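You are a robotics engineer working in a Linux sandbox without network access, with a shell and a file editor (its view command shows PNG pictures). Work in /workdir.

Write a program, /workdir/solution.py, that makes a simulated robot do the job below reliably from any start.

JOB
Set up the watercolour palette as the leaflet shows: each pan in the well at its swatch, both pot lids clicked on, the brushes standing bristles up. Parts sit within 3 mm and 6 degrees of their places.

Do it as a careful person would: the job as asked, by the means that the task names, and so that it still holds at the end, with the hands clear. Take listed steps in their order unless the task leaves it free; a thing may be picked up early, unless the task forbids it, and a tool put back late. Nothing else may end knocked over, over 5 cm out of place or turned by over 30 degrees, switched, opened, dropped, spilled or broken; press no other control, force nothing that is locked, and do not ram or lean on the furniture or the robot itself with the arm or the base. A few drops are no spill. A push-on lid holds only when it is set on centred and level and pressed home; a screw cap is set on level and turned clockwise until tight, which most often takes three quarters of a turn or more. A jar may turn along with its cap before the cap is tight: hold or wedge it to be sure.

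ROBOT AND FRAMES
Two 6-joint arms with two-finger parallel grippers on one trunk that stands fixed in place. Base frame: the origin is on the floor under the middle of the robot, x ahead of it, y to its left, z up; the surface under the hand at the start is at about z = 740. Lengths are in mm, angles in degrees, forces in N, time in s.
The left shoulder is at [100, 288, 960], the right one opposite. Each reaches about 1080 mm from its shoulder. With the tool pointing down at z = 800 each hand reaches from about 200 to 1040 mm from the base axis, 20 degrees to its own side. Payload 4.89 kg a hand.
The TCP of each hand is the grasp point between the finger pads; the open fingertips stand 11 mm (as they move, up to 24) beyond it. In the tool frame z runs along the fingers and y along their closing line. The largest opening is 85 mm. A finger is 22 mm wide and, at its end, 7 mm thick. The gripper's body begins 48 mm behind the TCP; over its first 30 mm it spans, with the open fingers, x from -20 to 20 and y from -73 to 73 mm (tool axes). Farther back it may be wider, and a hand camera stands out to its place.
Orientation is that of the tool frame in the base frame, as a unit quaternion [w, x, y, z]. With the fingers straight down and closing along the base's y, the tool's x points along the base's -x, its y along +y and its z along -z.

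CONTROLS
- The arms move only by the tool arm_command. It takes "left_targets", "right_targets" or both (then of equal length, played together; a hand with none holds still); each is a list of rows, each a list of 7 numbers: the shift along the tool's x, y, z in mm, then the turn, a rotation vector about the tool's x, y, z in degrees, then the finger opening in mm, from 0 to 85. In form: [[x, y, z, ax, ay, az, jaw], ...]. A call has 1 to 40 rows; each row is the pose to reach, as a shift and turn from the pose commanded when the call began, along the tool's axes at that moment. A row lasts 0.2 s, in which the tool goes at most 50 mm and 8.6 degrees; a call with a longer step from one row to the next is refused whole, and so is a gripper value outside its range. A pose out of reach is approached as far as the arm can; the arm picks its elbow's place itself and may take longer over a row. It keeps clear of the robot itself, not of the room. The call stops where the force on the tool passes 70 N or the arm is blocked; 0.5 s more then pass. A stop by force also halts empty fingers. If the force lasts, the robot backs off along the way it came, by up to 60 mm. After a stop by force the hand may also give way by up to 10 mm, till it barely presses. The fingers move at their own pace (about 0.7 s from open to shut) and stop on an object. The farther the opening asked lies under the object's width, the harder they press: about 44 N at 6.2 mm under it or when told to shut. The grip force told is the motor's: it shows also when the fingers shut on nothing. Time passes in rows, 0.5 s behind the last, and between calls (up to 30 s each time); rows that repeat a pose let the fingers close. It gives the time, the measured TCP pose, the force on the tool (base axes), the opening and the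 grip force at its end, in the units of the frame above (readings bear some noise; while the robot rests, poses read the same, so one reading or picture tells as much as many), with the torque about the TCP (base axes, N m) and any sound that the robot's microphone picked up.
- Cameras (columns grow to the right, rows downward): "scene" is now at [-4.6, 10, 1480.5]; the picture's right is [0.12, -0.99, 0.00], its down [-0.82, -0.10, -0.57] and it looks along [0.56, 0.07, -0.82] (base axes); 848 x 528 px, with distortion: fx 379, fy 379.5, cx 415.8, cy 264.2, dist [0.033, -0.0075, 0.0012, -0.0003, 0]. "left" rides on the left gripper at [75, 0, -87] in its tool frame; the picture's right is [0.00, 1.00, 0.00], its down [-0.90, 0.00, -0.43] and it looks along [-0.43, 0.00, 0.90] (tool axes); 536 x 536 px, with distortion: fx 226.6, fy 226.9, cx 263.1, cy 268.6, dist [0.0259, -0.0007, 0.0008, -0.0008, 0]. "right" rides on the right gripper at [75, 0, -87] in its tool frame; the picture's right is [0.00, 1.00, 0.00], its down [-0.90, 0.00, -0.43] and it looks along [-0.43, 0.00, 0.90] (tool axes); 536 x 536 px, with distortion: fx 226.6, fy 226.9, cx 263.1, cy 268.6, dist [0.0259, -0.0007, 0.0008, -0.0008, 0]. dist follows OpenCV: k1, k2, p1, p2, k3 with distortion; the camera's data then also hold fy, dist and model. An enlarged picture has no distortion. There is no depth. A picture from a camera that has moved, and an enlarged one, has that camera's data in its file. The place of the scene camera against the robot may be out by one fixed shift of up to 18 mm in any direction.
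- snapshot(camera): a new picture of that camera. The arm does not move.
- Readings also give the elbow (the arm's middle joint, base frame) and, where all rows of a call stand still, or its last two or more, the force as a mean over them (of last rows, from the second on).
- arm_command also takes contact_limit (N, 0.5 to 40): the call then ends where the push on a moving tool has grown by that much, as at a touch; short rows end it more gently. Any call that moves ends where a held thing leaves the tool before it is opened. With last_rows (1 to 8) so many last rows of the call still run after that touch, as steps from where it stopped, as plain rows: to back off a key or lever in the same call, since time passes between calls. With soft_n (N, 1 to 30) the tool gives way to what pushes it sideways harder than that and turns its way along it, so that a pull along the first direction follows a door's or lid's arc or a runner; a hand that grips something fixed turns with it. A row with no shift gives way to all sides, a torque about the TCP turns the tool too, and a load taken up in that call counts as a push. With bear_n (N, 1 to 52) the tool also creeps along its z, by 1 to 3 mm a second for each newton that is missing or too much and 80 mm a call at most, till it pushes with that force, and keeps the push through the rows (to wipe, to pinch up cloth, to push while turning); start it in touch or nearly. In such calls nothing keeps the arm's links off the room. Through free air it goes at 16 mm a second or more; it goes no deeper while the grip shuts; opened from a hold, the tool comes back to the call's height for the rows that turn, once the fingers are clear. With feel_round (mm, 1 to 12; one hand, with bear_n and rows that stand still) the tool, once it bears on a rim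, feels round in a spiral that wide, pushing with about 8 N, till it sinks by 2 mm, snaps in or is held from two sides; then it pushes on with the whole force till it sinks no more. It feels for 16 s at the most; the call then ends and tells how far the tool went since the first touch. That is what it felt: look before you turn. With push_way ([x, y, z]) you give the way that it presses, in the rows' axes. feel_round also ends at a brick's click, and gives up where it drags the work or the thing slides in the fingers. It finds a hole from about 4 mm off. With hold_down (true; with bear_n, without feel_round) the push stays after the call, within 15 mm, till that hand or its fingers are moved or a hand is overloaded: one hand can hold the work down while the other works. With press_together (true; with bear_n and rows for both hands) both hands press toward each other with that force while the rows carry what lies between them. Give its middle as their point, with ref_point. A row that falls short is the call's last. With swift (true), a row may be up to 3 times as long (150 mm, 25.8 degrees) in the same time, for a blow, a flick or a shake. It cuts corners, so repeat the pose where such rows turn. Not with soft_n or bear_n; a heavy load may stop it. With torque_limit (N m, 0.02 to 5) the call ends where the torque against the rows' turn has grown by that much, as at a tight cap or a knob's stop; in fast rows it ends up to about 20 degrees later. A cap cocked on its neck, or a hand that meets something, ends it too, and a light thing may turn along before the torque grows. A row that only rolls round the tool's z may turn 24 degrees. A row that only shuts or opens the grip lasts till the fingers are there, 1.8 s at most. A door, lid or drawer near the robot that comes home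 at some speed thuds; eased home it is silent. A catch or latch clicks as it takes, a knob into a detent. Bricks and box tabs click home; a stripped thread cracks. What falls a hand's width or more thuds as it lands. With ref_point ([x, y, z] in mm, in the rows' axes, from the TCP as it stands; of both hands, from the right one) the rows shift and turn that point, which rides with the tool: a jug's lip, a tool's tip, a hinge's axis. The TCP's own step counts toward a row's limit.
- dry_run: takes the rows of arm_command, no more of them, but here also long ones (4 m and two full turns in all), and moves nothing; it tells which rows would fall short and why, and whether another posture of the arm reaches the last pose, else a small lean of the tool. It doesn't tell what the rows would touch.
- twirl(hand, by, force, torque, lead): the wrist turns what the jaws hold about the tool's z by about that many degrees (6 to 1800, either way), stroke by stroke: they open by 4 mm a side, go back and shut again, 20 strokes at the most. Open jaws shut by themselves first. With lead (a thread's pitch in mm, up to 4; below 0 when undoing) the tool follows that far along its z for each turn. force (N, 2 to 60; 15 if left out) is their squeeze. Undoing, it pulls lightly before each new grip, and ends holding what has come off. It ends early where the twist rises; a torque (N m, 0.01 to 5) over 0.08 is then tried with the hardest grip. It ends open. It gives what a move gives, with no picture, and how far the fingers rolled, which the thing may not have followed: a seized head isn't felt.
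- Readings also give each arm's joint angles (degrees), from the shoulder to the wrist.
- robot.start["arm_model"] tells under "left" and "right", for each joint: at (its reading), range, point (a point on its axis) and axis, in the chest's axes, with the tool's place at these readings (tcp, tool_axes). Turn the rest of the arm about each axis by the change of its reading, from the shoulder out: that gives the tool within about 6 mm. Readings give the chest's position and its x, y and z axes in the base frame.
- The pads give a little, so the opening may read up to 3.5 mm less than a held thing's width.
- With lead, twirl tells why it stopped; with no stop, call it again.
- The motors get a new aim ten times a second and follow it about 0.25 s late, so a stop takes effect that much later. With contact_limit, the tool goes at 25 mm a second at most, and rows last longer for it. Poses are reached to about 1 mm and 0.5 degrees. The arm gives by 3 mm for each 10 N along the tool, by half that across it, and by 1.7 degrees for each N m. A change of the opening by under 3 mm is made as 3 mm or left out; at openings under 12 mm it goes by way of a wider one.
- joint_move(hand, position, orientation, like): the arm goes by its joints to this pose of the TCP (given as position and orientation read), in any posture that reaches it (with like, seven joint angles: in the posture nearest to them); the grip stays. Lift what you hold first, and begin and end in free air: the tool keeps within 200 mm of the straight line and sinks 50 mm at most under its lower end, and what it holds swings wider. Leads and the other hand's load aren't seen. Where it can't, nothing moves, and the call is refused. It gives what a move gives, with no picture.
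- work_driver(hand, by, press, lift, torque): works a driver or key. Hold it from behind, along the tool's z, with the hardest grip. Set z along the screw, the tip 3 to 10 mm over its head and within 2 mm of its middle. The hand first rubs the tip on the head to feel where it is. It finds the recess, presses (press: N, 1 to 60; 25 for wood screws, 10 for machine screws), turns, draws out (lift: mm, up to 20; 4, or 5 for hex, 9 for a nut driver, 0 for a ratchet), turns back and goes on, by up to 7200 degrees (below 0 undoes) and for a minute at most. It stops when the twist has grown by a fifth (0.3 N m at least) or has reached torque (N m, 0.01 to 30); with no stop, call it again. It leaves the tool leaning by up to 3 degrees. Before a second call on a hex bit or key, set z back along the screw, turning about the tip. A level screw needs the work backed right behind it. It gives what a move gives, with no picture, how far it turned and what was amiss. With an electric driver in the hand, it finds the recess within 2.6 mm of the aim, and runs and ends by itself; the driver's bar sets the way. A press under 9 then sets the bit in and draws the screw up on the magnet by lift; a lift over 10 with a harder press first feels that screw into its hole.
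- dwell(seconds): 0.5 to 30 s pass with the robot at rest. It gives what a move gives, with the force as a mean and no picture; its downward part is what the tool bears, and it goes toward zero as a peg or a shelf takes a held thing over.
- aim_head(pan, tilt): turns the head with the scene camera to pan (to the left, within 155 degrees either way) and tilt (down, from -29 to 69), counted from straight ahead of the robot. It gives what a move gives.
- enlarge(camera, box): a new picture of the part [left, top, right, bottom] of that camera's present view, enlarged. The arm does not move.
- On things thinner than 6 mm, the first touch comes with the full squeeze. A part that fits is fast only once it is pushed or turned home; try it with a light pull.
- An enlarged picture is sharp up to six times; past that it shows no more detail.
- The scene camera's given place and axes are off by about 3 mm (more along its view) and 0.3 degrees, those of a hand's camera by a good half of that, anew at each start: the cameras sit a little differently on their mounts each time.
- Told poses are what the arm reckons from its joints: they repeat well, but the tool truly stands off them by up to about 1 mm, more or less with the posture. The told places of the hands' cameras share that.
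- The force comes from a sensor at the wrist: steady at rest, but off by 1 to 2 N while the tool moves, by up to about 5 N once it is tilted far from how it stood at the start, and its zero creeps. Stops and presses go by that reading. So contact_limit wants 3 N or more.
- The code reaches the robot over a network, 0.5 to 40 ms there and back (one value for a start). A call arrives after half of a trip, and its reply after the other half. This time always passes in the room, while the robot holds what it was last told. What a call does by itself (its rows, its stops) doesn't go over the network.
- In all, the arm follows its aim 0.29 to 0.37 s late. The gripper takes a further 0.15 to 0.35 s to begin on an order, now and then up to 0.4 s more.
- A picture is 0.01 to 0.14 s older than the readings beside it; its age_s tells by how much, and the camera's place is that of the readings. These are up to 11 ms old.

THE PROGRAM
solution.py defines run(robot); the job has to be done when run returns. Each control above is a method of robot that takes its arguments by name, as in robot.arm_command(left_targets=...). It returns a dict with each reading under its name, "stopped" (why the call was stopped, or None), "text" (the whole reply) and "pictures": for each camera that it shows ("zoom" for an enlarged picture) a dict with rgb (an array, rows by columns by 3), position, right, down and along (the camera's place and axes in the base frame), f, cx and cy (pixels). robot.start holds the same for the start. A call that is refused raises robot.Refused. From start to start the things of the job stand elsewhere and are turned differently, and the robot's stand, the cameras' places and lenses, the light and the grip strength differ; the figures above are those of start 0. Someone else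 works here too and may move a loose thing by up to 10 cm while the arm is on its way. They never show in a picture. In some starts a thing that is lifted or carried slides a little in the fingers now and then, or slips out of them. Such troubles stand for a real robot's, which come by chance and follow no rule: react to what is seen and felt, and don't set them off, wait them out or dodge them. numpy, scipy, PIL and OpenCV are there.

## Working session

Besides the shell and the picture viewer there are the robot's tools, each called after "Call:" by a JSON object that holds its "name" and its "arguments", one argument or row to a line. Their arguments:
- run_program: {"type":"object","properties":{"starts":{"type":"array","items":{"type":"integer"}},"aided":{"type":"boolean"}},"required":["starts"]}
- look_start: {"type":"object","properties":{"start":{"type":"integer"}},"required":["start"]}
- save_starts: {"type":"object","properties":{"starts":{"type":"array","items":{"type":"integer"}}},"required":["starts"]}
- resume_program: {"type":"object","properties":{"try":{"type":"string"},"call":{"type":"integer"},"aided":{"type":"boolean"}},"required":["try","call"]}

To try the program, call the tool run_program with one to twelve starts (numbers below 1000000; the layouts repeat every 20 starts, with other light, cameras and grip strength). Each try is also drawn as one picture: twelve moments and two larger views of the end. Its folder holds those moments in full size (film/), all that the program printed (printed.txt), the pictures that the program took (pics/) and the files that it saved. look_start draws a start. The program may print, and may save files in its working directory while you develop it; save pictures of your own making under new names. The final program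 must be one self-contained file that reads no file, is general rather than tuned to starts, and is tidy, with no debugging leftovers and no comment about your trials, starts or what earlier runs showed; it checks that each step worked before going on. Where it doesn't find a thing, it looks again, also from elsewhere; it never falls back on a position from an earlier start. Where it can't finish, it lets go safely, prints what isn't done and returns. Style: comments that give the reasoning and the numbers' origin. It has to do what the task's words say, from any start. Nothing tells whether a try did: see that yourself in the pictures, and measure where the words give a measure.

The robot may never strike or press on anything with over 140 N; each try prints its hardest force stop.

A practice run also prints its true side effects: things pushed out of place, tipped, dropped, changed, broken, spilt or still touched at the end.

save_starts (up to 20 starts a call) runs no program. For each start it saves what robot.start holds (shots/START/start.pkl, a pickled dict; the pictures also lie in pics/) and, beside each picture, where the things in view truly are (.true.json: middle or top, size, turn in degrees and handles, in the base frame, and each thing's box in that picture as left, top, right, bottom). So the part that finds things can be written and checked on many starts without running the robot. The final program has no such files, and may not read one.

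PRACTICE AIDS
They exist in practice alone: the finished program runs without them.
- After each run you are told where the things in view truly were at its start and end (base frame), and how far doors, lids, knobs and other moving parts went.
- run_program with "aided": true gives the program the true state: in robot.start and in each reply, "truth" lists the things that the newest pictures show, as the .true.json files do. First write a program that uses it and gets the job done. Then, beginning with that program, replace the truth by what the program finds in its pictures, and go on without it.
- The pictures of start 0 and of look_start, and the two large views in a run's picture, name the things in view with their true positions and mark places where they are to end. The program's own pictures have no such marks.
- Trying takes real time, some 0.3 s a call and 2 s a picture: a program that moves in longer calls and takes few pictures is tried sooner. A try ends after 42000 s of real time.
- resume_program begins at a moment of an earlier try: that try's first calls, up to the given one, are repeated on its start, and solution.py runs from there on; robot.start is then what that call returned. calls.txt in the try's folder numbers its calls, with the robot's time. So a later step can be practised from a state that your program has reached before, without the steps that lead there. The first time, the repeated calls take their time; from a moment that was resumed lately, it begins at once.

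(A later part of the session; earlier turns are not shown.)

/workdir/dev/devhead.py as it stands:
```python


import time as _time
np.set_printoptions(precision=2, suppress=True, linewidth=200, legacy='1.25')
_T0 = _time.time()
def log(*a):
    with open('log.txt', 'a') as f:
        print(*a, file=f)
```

View /workdir/runs/044_start3362/film.png

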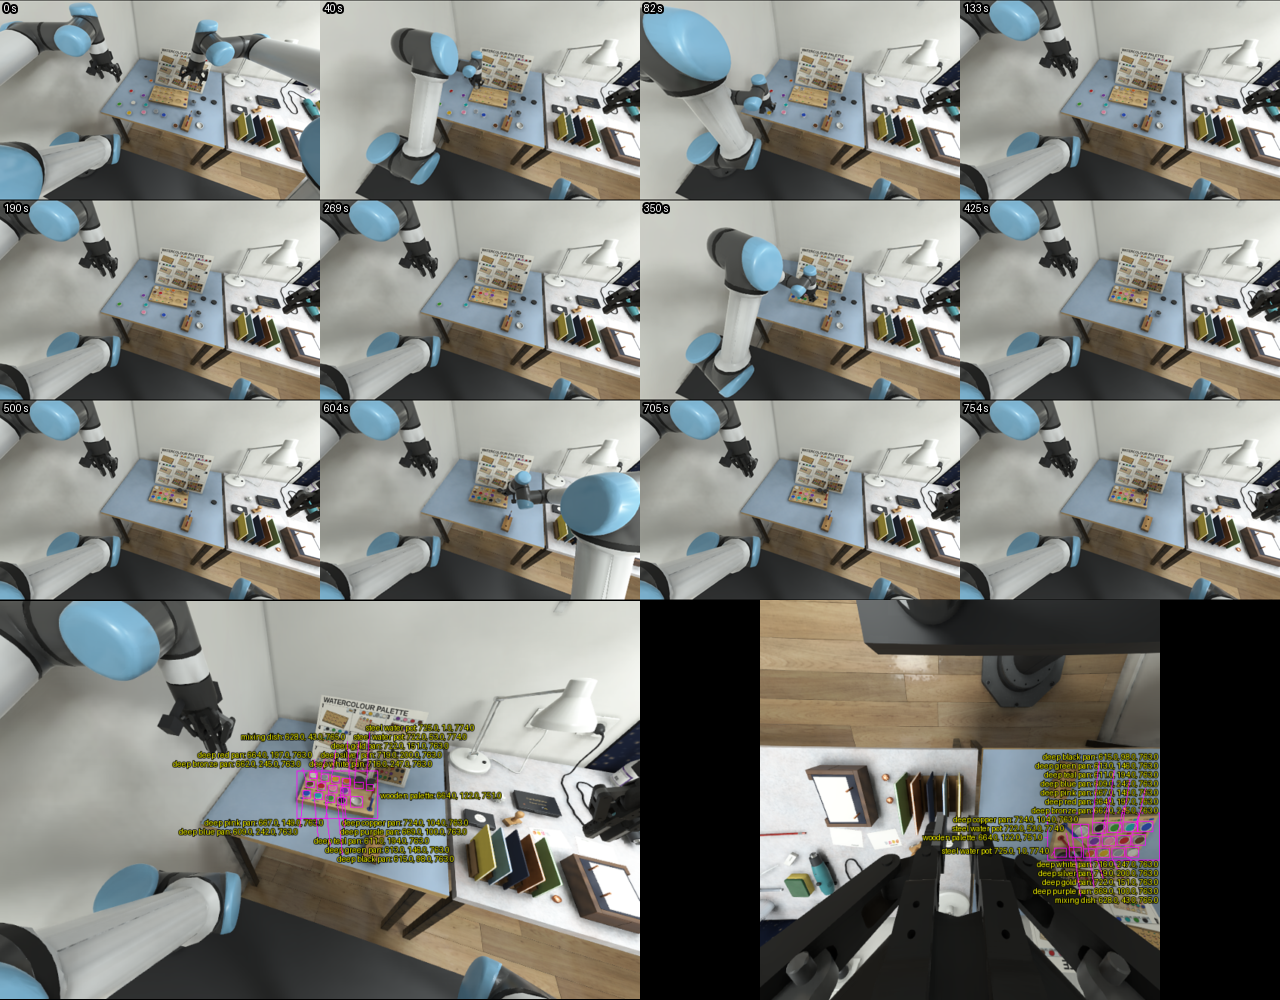

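```bash
cd /workdir && ls runs/044_start3362/pics | grep png | tail -50 | tr '\n' ' '; echo; tail -90 runs/044_start3362/calls.txt | cut -c1-170; grep -n "does not sit right" -B32 -A8 solution.py | head -150
```

```text
463_zoom.png 471_zoom.png 473_scene.png 474_zoom.png 475_zoom.png 476_zoom.png 477_zoom.png 478_zoom.png 482_zoom.png 487_zoom.png 496_zoom.png 501_zoom.png 506_zoom.png 515_zoom.png 520_zoom.png 525_zoom.png 530_zoom.png 538_zoom.png 540_scene.png 541_zoom.png 542_zoom.png 543_zoom.png 544_zoom.png 545_zoom.png 548_zoom.png 552_zoom.png 557_zoom.png 566_zoom.png 568_scene.png 569_zoom.png 570_zoom.png 571_zoom.png 572_zoom.png 573_zoom.png 577_zoom.png 582_zoom.png 590_zoom.png 593_scene.png 594_zoom.png 595_zoom.png 596_zoom.png 597_zoom.png 598_zoom.png 602_zoom.png 605_scene.png 606_zoom.png 607_zoom.png 608_zoom.png 609_zoom.png 610_zoom.png 
479 619.3 s dry_run
480 622.5 s arm_command
481 622.5 s enlarge
482 623.8 s arm_command
483 631.2 s arm_command
484 633.0 s arm_command
485 634.8 s arm_command
486 634.8 s enlarge
487 635.9 s arm_command
488 637.7 s arm_command
489 638.7 s arm_command
490 638.7 s enlarge
491 639.9 s arm_command
492 643.5 s arm_command
493 645.1 s arm_command
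494 646.1 s arm_command
495 647.7 s arm_command
496 650.3 s arm_command
497 656.8 s dwell
498 656.8 s enlarge
499 660.2 s arm_command
500 660.2 s snapshot
501 660.2 s enlarge
502 660.3 s enlarge
503 660.3 s enlarge
504 660.4 s enlarge
505 660.4 s enlarge
506 661.7 s dry_run
507 664.9 s arm_command
508 664.9 s enlarge
509 668.4 s arm_command
510 668.5 s dry_run
511 671.9 s arm_command
512 671.9 s enlarge
513 672.9 s arm_command
514 680.3 s arm_command
515 682.5 s arm_command
516 684.3 s arm_command
517 684.4 s enlarge
518 685.5 s arm_command
519 688.7 s arm_command
520 690.3 s arm_command
521 691.3 s arm_command
522 692.9 s arm_command
523 695.5 s arm_command
524 702.0 s dwell
525 702.0 s enlarge
526 705.5 s arm_command
527 705.5 s snapshot
528 705.5 s enlarge
529 705.5 s enlarge
530 705.6 s enlarge
531 705.6 s enlarge
532 705.6 s enlarge
533 707.0 s dry_run
534 707.1 s dry_run
535 709.7 s arm_command
536 709.7 s enlarge
537 711.0 s arm_command
538 718.4 s arm_command
539 720.0 s arm_command
540 722.6 s arm_command
541 722.6 s enlarge
542 723.8 s arm_command
543 727.3 s arm_command
544 728.9 s arm_command
545 729.9 s arm_command
546 731.5 s arm_command
547 734.1 s arm_command
548 740.6 s dwell
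549 740.6 s enlarge
550 744.0 s arm_command
551 744.0 s snapshot
552 744.0 s enlarge
553 744.1 s enlarge
554 744.1 s enlarge
555 744.1 s enlarge
556 744.1 s enlarge
557 745.9 s dry_run
558 749.1 s arm_command
559 749.9 s arm_command
560 749.9 s enlarge
561 753.5 s arm_command
562 754.3 s arm_command
563 754.3 s snapshot
564 754.4 s enlarge
565 754.4 s enlarge
566 754.4 s enlarge
567 754.5 s enlarge
568 754.5 s enlarge
1873-        for _ in range(5):
1874-            move = self.reach(part)
1875-            self.take(move)
1876-            self.carry(move, move.leave, move.goal)
1877-            if self.on_palette(move.goal):
1878-                self.insert(move)
1879-                self.let_go()
1880-                if part.kind is BRUSH:  # it rocks on its narrow foot, which would pass for a lean
1881-                    self.robot.dwell(seconds=6)
1882-                return move.arm
1883-            self.set_down(move)
1884-            self.let_go()
1885-        raise Trouble('it does not stay upright')
1886-
1887-    def tend(self, seat):
1888-        """See to it that the seat holds its part."""
1889-        part, arm, pose = self.part_for(seat), None, None
1890-        if part is None or apart(part.pose.at, self.palette.out(seat.place)) < 4:
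1891-            arm, pose = self.inspect(seat)
1892-        fast = self.done.pop(seat, None) is not None or seat not in LIDS
1893-        for spare in (3, 2, 1, 0):
1894-            if self.sits(seat, pose) and not fast:
1895-                clicked, pose = self.press(arm, pose), self.measure(arm, seat)
1896-                # One that has clicked before stays silent, but stands as low as it should.
1897-                fast = clicked or self.sits(seat, pose, 0.8)
1898-            if self.sits(seat, pose) and fast:
1899-                self.done[seat] = pose
1900-                self.checked.add(seat)
1901-                self.blanks.clear()
1902-                return
1903-            part = Part(seat, [self.palette.carry(pose)]) if pose else part
1904-            if part is None or not spare:
1905:                raise Trouble('it does not sit right' if part else 'it is not to be seen')
1906-            arm, part, fast = self.shift(part), None, seat not in LIDS
1907-            pose = self.measure(arm, seat)
1908-
1909-    # ---- the whole job
1910-
1911-    def recover(self):
1912-        """Put back what is still held, and take the arms to rest."""
1913-        if self.carrying:
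```

```bash
cd /workdir && ls runs/044_start3362/pics | grep png | tr '\n' ' ' | cut -c1-3000; echo; cat dev/ins.py | head -60; sed -n 1,40p dev/replay.py; grep -n "def sits" -A16 solution.py; grep -n "def measure" -A32 solution.py
```

```text
000_left.png 000_right.png 000_scene.png 003_scene.png 004_zoom.png 005_zoom.png 006_zoom.png 007_zoom.png 008_zoom.png 011_zoom.png 013_zoom.png 016_zoom.png 018_scene.png 019_zoom.png 020_zoom.png 021_zoom.png 022_zoom.png 023_zoom.png 024_scene.png 025_zoom.png 026_zoom.png 027_zoom.png 028_zoom.png 029_zoom.png 033_zoom.png 039_zoom.png 048_zoom.png 050_scene.png 051_zoom.png 052_zoom.png 053_zoom.png 054_zoom.png 055_zoom.png 059_zoom.png 065_zoom.png 073_zoom.png 076_scene.png 077_zoom.png 078_zoom.png 079_zoom.png 080_zoom.png 081_zoom.png 084_zoom.png 091_zoom.png 099_zoom.png 102_scene.png 103_zoom.png 104_zoom.png 105_zoom.png 106_zoom.png 107_zoom.png 112_zoom.png 118_zoom.png 126_zoom.png 128_scene.png 129_zoom.png 130_zoom.png 131_zoom.png 132_zoom.png 133_zoom.png 136_zoom.png 142_zoom.png 150_zoom.png 153_scene.png 154_zoom.png 155_zoom.png 156_zoom.png 157_zoom.png 158_zoom.png 161_zoom.png 167_zoom.png 175_zoom.png 178_scene.png 179_zoom.png 180_zoom.png 181_zoom.png 182_zoom.png 183_zoom.png 186_zoom.png 192_zoom.png 200_zoom.png 202_scene.png 203_zoom.png 204_zoom.png 205_zoom.png 206_zoom.png 207_zoom.png 210_zoom.png 216_zoom.png 223_zoom.png 226_scene.png 227_zoom.png 228_zoom.png 229_zoom.png 230_zoom.png 231_zoom.png 234_zoom.png 239_zoom.png 247_zoom.png 249_scene.png 250_zoom.png 251_zoom.png 252_zoom.png 253_zoom.png 254_zoom.png 257_zoom.png 262_zoom.png 270_zoom.png 272_scene.png 273_zoom.png 274_zoom.png 275_zoom.png 276_zoom.png 277_zoom.png 281_zoom.png 287_zoom.png 293_zoom.png 301_zoom.png 303_scene.png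 304_zoom.png 305_zoom.png 306_zoom.png 307_zoom.png 308_zoom.png 311_zoom.png 316_zoom.png 324_zoom.png 326_scene.png 327_zoom.png 328_zoom.png 329_zoom.png 330_zoom.png 331_zoom.png 335_zoom.png 337_zoom.png 339_zoom.png 341_zoom.png 347_zoom.png 354_zoom.png 356_scene.png 357_zoom.png 358_zoom.png 359_zoom.png 360_zoom.png 361_zoom.png 365_zoom.png 370_zoom.png 378_zoom.png 381_scene.png 382_zoom.png 383_zoom.png 384_zoom.png 385_zoom.png 386_zoom.png 390_zoom.png 395_zoom.png 403_zoom.png 405_scene.png 406_zoom.png 407_zoom.png 408_zoom.png 409_zoom.png 410_zoom.png 414_zoom.png 419_zoom.png 429_zoom.png 437_zoom.png 439_scene.png 440_zoom.png 441_zoom.png 442_zoom.png 443_zoom.png 444_zoom.png 448_zoom.png 453_zoom.png 463_zoom.png 471_zoom.png 473_scene.png 474_zoom.png 475_zoom.png 476_zoom.png 477_zoom.png 478_zoom.png 482_zoom.png 487_zoom.png 496_zoom.png 501_zoom.png 506_zoom.png 515_zoom.png 520_zoom.png 525_zoom.png 530_zoom.png 538_zoom.png 540_scene.png 541_zoom.png 542_zoom.png 543_zoom.png 544_zoom.png 545_zoom.png 548_zoom.png 552_zoom.png 557_zoom.png 566_zoom.png 568_scene.png 569_zoom.png 570_zoom.png 571_zoom.png 572_zoom.png 573_zoom.png 577_zoom.png 582_zoom.png 590_zoom.png 593_scene.png 594_zoom.png 595_zoom.png 596_zoom.png 597_zoom.png 598_zoom.png 602_zoom.png 605_scene.png 606_zoom.png 607_zoom.png 608_zoom.png 609_zoom.png 610_zoom.png 

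import glob,re,collections,sys
import numpy as np
st=collections.defaultdict(collections.Counter); rows=[]
for f in sorted(sum([glob.glob('runs/%s_start*/log.txt'%p) for p in sys.argv[1:]],[])):
    for blk in open(f).read().split('\n== ')[1:]:
        kind=re.match(r'(\D+) ',blk).group(1).split()[-1]
        for pick in blk.split('  gripped')[1:]:
            n=len(re.findall('lowered',pick))
            if n: st[kind][('F' if 'does not go into' in pick else n)]+=1
            if kind=='lid' and n:
                side=re.findall(r'plan (\w+)',blk)[-1]
                lo=re.findall(r'lowered \[(.*?)\] \[(.*?)\]',pick); he=re.findall(r'held .*\] \[(.*?)\]',pick); pa=re.findall(r'  palette \[.*?\] \[(.*?)\]',pick)
                if n>1: rows.append((f.split('/')[1],blk[:9],side,[np.array(b.split(),float).round(1).tolist() for a,b in lo],he[0].split()[1],pa[0].split()[2]))
for k,v in st.items(): print(k,dict(v))
for r in rows: print(*r)
# replay a recorded try through the present sources; reports the first call that differs
import sys, os, glob, pickle, hashlib, time
import numpy as np
from PIL import Image
run = os.path.abspath(sys.argv[1]); extra = sys.argv[2:]
files = {hashlib.md5(np.ascontiguousarray(np.array(Image.open(f).convert('RGB'))).tobytes()).hexdigest(): f for f in glob.glob(run + '/pics/*.png')}
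calls = []
with open(run + '/rec.pkl', 'rb') as f:
    while True:
        try: calls.append(pickle.load(f))
        except EOFError: break
def filled(reply):
    reply = dict(reply)
    reply['pictures'] = {k: {**p, 'rgb': np.array(Image.open(files[p['rgb']]).convert('RGB')) if p['rgb'] in files else None} for k, p in reply['pictures'].items()}
    return reply
class Differs(BaseException): pass
class Robot:
    class Refused(Exception): pass
    def __init__(s): s.i = 1; s.start = filled(calls[0][2]); s.worst = 0
    def __getattr__(s, name):
        def call(**kw):
            n, k, reply = calls[s.i]; s.i += 1
            if n != name or set(k) != set(kw): raise Differs(s.i, n, name, list(k), list(kw))
            for key in k:
                if isinstance(k[key], str): assert k[key] == kw[key]; continue
                a, b = np.array(k[key], float), np.array(kw[key], float)
                if a.shape != b.shape: raise Differs(s.i, name, a.shape, b.shape)
                s.worst = max(s.worst, np.abs(a - b).max())
                if np.abs(a - b).max() > float(os.environ.get('TOL', 0.01)): raise Differs(s.i, name, key, np.abs(a - b).max())
            if isinstance(reply, str): raise s.Refused(reply)
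            return filled(reply)
        return call
src = ''.join(open(f).read() for f in sorted(glob.glob(os.environ.get('SRC', '/workdir/src') + '/*.py')) + ['/workdir/dev/devhead.py'] + ['/workdir/' + e for e in extra])
work = '/tmp/replay_' + os.path.basename(run); os.makedirs(work, exist_ok=True); os.chdir(work)
open('sol.py', 'w').write(src); open('log.txt', 'w').close()
sys.path.insert(0, work); import sol
robot = Robot(); t = time.time()
try: sol.run(robot)
except Differs as d:
    import traceback; traceback.print_exc()
1837:    def sits(self, seat, pose, high=2.5):
1838-        """Whether that pose is well within the job's 3 mm and 6 degrees, at the part's middle."""
1839-        if pose is None:
1840-            return False
1841-        off = pose.out(seat.kind.height / 2 * UP) - self.home(seat) - seat.kind.height / 2 * UP
1842-        # Till it is pressed, a lid stands about 1.5 mm high; only round its pot can it get so low.
1843-        aside = 3 if seat in LIDS else 2
1844-        return np.hypot(*off[:2]) < aside and -2 < off[2] < high and pose.tilt < 4
1845-
1846-    def press(self, arm, lid):
1847-        """Press a lid home with shut fingertips; gives whether it was heard to snap on."""
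1848-        arm.heard = ''
1849-        start, top = arm.aim, self.palette.out(lid.at + LID.height * UP)
1850-        arm.set_jaw(0)
1851-        arm.go(touching(top + 5 * UP, start.axes))
1852-        arm.lower(10)
1853-        for force in (15, 27, 39, 50):      # push fits take up to 45 N
1821:    def measure(self, arm, seat, fallen=False):
1822-        """The pose of the part at that seat, in the palette's frame; None if none shows there."""
1823-        kind, home = seat.kind, self.home(seat)
1824-        view = arm.look(self.palette.out(home + kind.height / 2 * UP), 85)
1825-        self.palette = self.palette_in(arm, view, held=[column(kind, home)])
1826-        guess = self.palette.carry(Frame(home))
1827-        if kind is BRUSH:
1828-            fit = best_fit(fit_part(view, kind, pose, 2, (0.4, 0.1, 3), True)
1829-                           for pose in [guess] + leanings(guess, BRUSH_LEAN))
1830-        else:
1831-            fit = fit_part(view, kind, guess, 4, (5, 4, 5), kind is not LID)
1832-            if fallen and (other := right_way(view, kind, fit, guess)).pose.tilt > 90:
1833-                fit = other
1834-        pose = self.palette.relative(fit.pose)
1835-        return pose if fit.support > 0.45 else None
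1836-
1837-    def sits(self, seat, pose, high=2.5):
1838-        """Whether that pose is well within the job's 3 mm and 6 degrees, at the part's middle."""
1839-        if pose is None:
1840-            return False
1841-        off = pose.out(seat.kind.height / 2 * UP) - self.home(seat) - seat.kind.height / 2 * UP
1842-        # Till it is pressed, a lid stands about 1.5 mm high; only round its pot can it get so low.
1843-        aside = 3 if seat in LIDS else 2
1844-        return np.hypot(*off[:2]) < aside and -2 < off[2] < high and pose.tilt < 4
1845-
1846-    def press(self, arm, lid):
1847-        """Press a lid home with shut fingertips; gives whether it was heard to snap on."""
1848-        arm.heard = ''
1849-        start, top = arm.aim, self.palette.out(lid.at + LID.height * UP)
1850-        arm.set_jaw(0)
1851-        arm.go(touching(top + 5 * UP, start.axes))
1852-        arm.lower(10)
1853-        for force in (15, 27, 39, 50):      # push fits take up to 45 N
```

```bash
cd /workdir && python - <<'E'
from PIL import Image, ImageDraw
import os
d='runs/044_start3362/pics/'
n=['482','487','496','501','506','515','520','525','530','538','548','552','557','566','577','582','590','602']
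W=300
im=Image.new('RGB',(W*6,W*3))
for i,k in enumerate(n):
    a=Image.open(d+k+'_zoom.png').convert('RGB'); a.thumbnail((W,W))
    ImageDraw.Draw(a).text((4,4),k,fill=(255,0,255))
    im.paste(a,(W*(i%6),W*(i//6)))
im.save('v/b.png')
E
```

```text
(no output)
```

View /workdir/v/b.png

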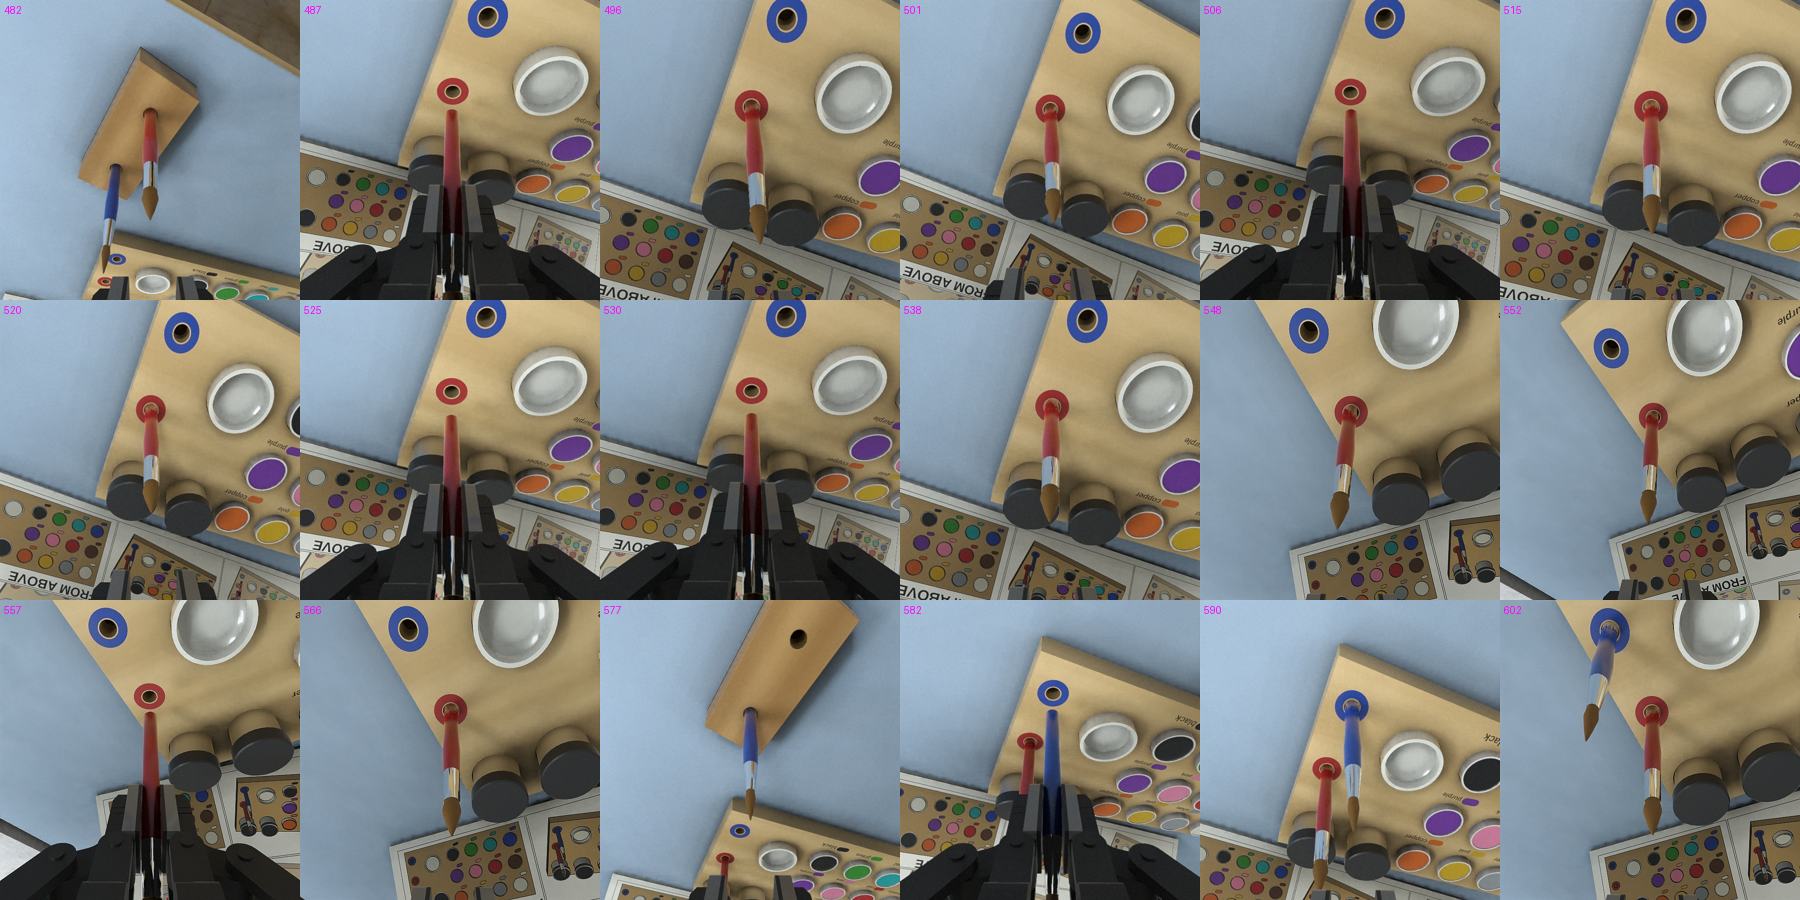

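```bash
cd /workdir && grep -n "dwell" solution.py; for d in runs/043_start* runs/044_start*; do echo "$d same_file=$(cmp -s $d/solution.py solution.py && echo y || echo n) brush_settings=$(grep -c dwell $d/calls.txt) time=$(tail -1 $d/calls.txt | awk '{print $2}') last='$(tail -1 $d/printed.txt)'"; done; cat runs/04[34]_start*/printed.txt | sed -E 's/^[a-z ]+: //; s/stopped in row [0-9]+ \((left|right) hand\): //; s/the (left|right) arm/the arm/' | cut -c1-70 | sort | uniq -c; python -m py_compile solution.py && md5sum solution.py
```

```text
1881:                    self.robot.dwell(seconds=6)
runs/043_start70 same_file=y brush_settings=2 time=613.6 last='The palette is set up.'
runs/043_start71 same_file=y brush_settings=2 time=657.1 last='The palette is set up.'
runs/043_start72 same_file=y brush_settings=2 time=685.7 last='The palette is set up.'
runs/043_start73 same_file=y brush_settings=2 time=719.3 last='The palette is set up.'
runs/043_start74 same_file=y brush_settings=2 time=689.6 last='The palette is set up.'
runs/043_start75 same_file=y brush_settings=3 time=679.5 last='The palette is set up.'
runs/043_start76 same_file=y brush_settings=2 time=641.6 last='The palette is set up.'
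runs/043_start77 same_file=y brush_settings=2 time=644.1 last='The palette is set up.'
runs/043_start78 same_file=y brush_settings=4 time=764.8 last='The palette is set up.'
runs/043_start79 same_file=y brush_settings=2 time=659.1 last='The palette is set up.'
runs/044_start1000 same_file=y brush_settings=2 time=698.8 last='The palette is set up.'
runs/044_start104569 same_file=y brush_settings=3 time=772.8 last='The palette is set up.'
runs/044_start20411 same_file=y brush_settings=2 time=674.8 last='The palette is set up.'
runs/044_start3362 same_file=y brush_settings=5 time=754.5 last='The palette is set up.'
runs/044_start48753 same_file=y brush_settings=2 time=678.2 last='The palette is set up.'
runs/044_start5904 same_file=y brush_settings=2 time=619.8 last='The palette is set up.'
runs/044_start61235 same_file=y brush_settings=2 time=660.8 last='The palette is set up.'
runs/044_start7786 same_file=y brush_settings=2 time=656.6 last='The palette is set up.'
runs/044_start89017 same_file=y brush_settings=2 time=638.8 last='The palette is set up.'
runs/044_start9128 same_file=y brush_settings=2 time=624.3 last='The palette is set up.'
     20 The palette is set up.
      1 it does not sit right
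      7 it is not where it was seen
      1 no free way for the arm
      6 the arm was stopped: the held thing left the tool; the commanded pose 
      1 the fingers did not close on it
351702ef731fb5fa34c23e6917054982  solution.py
```

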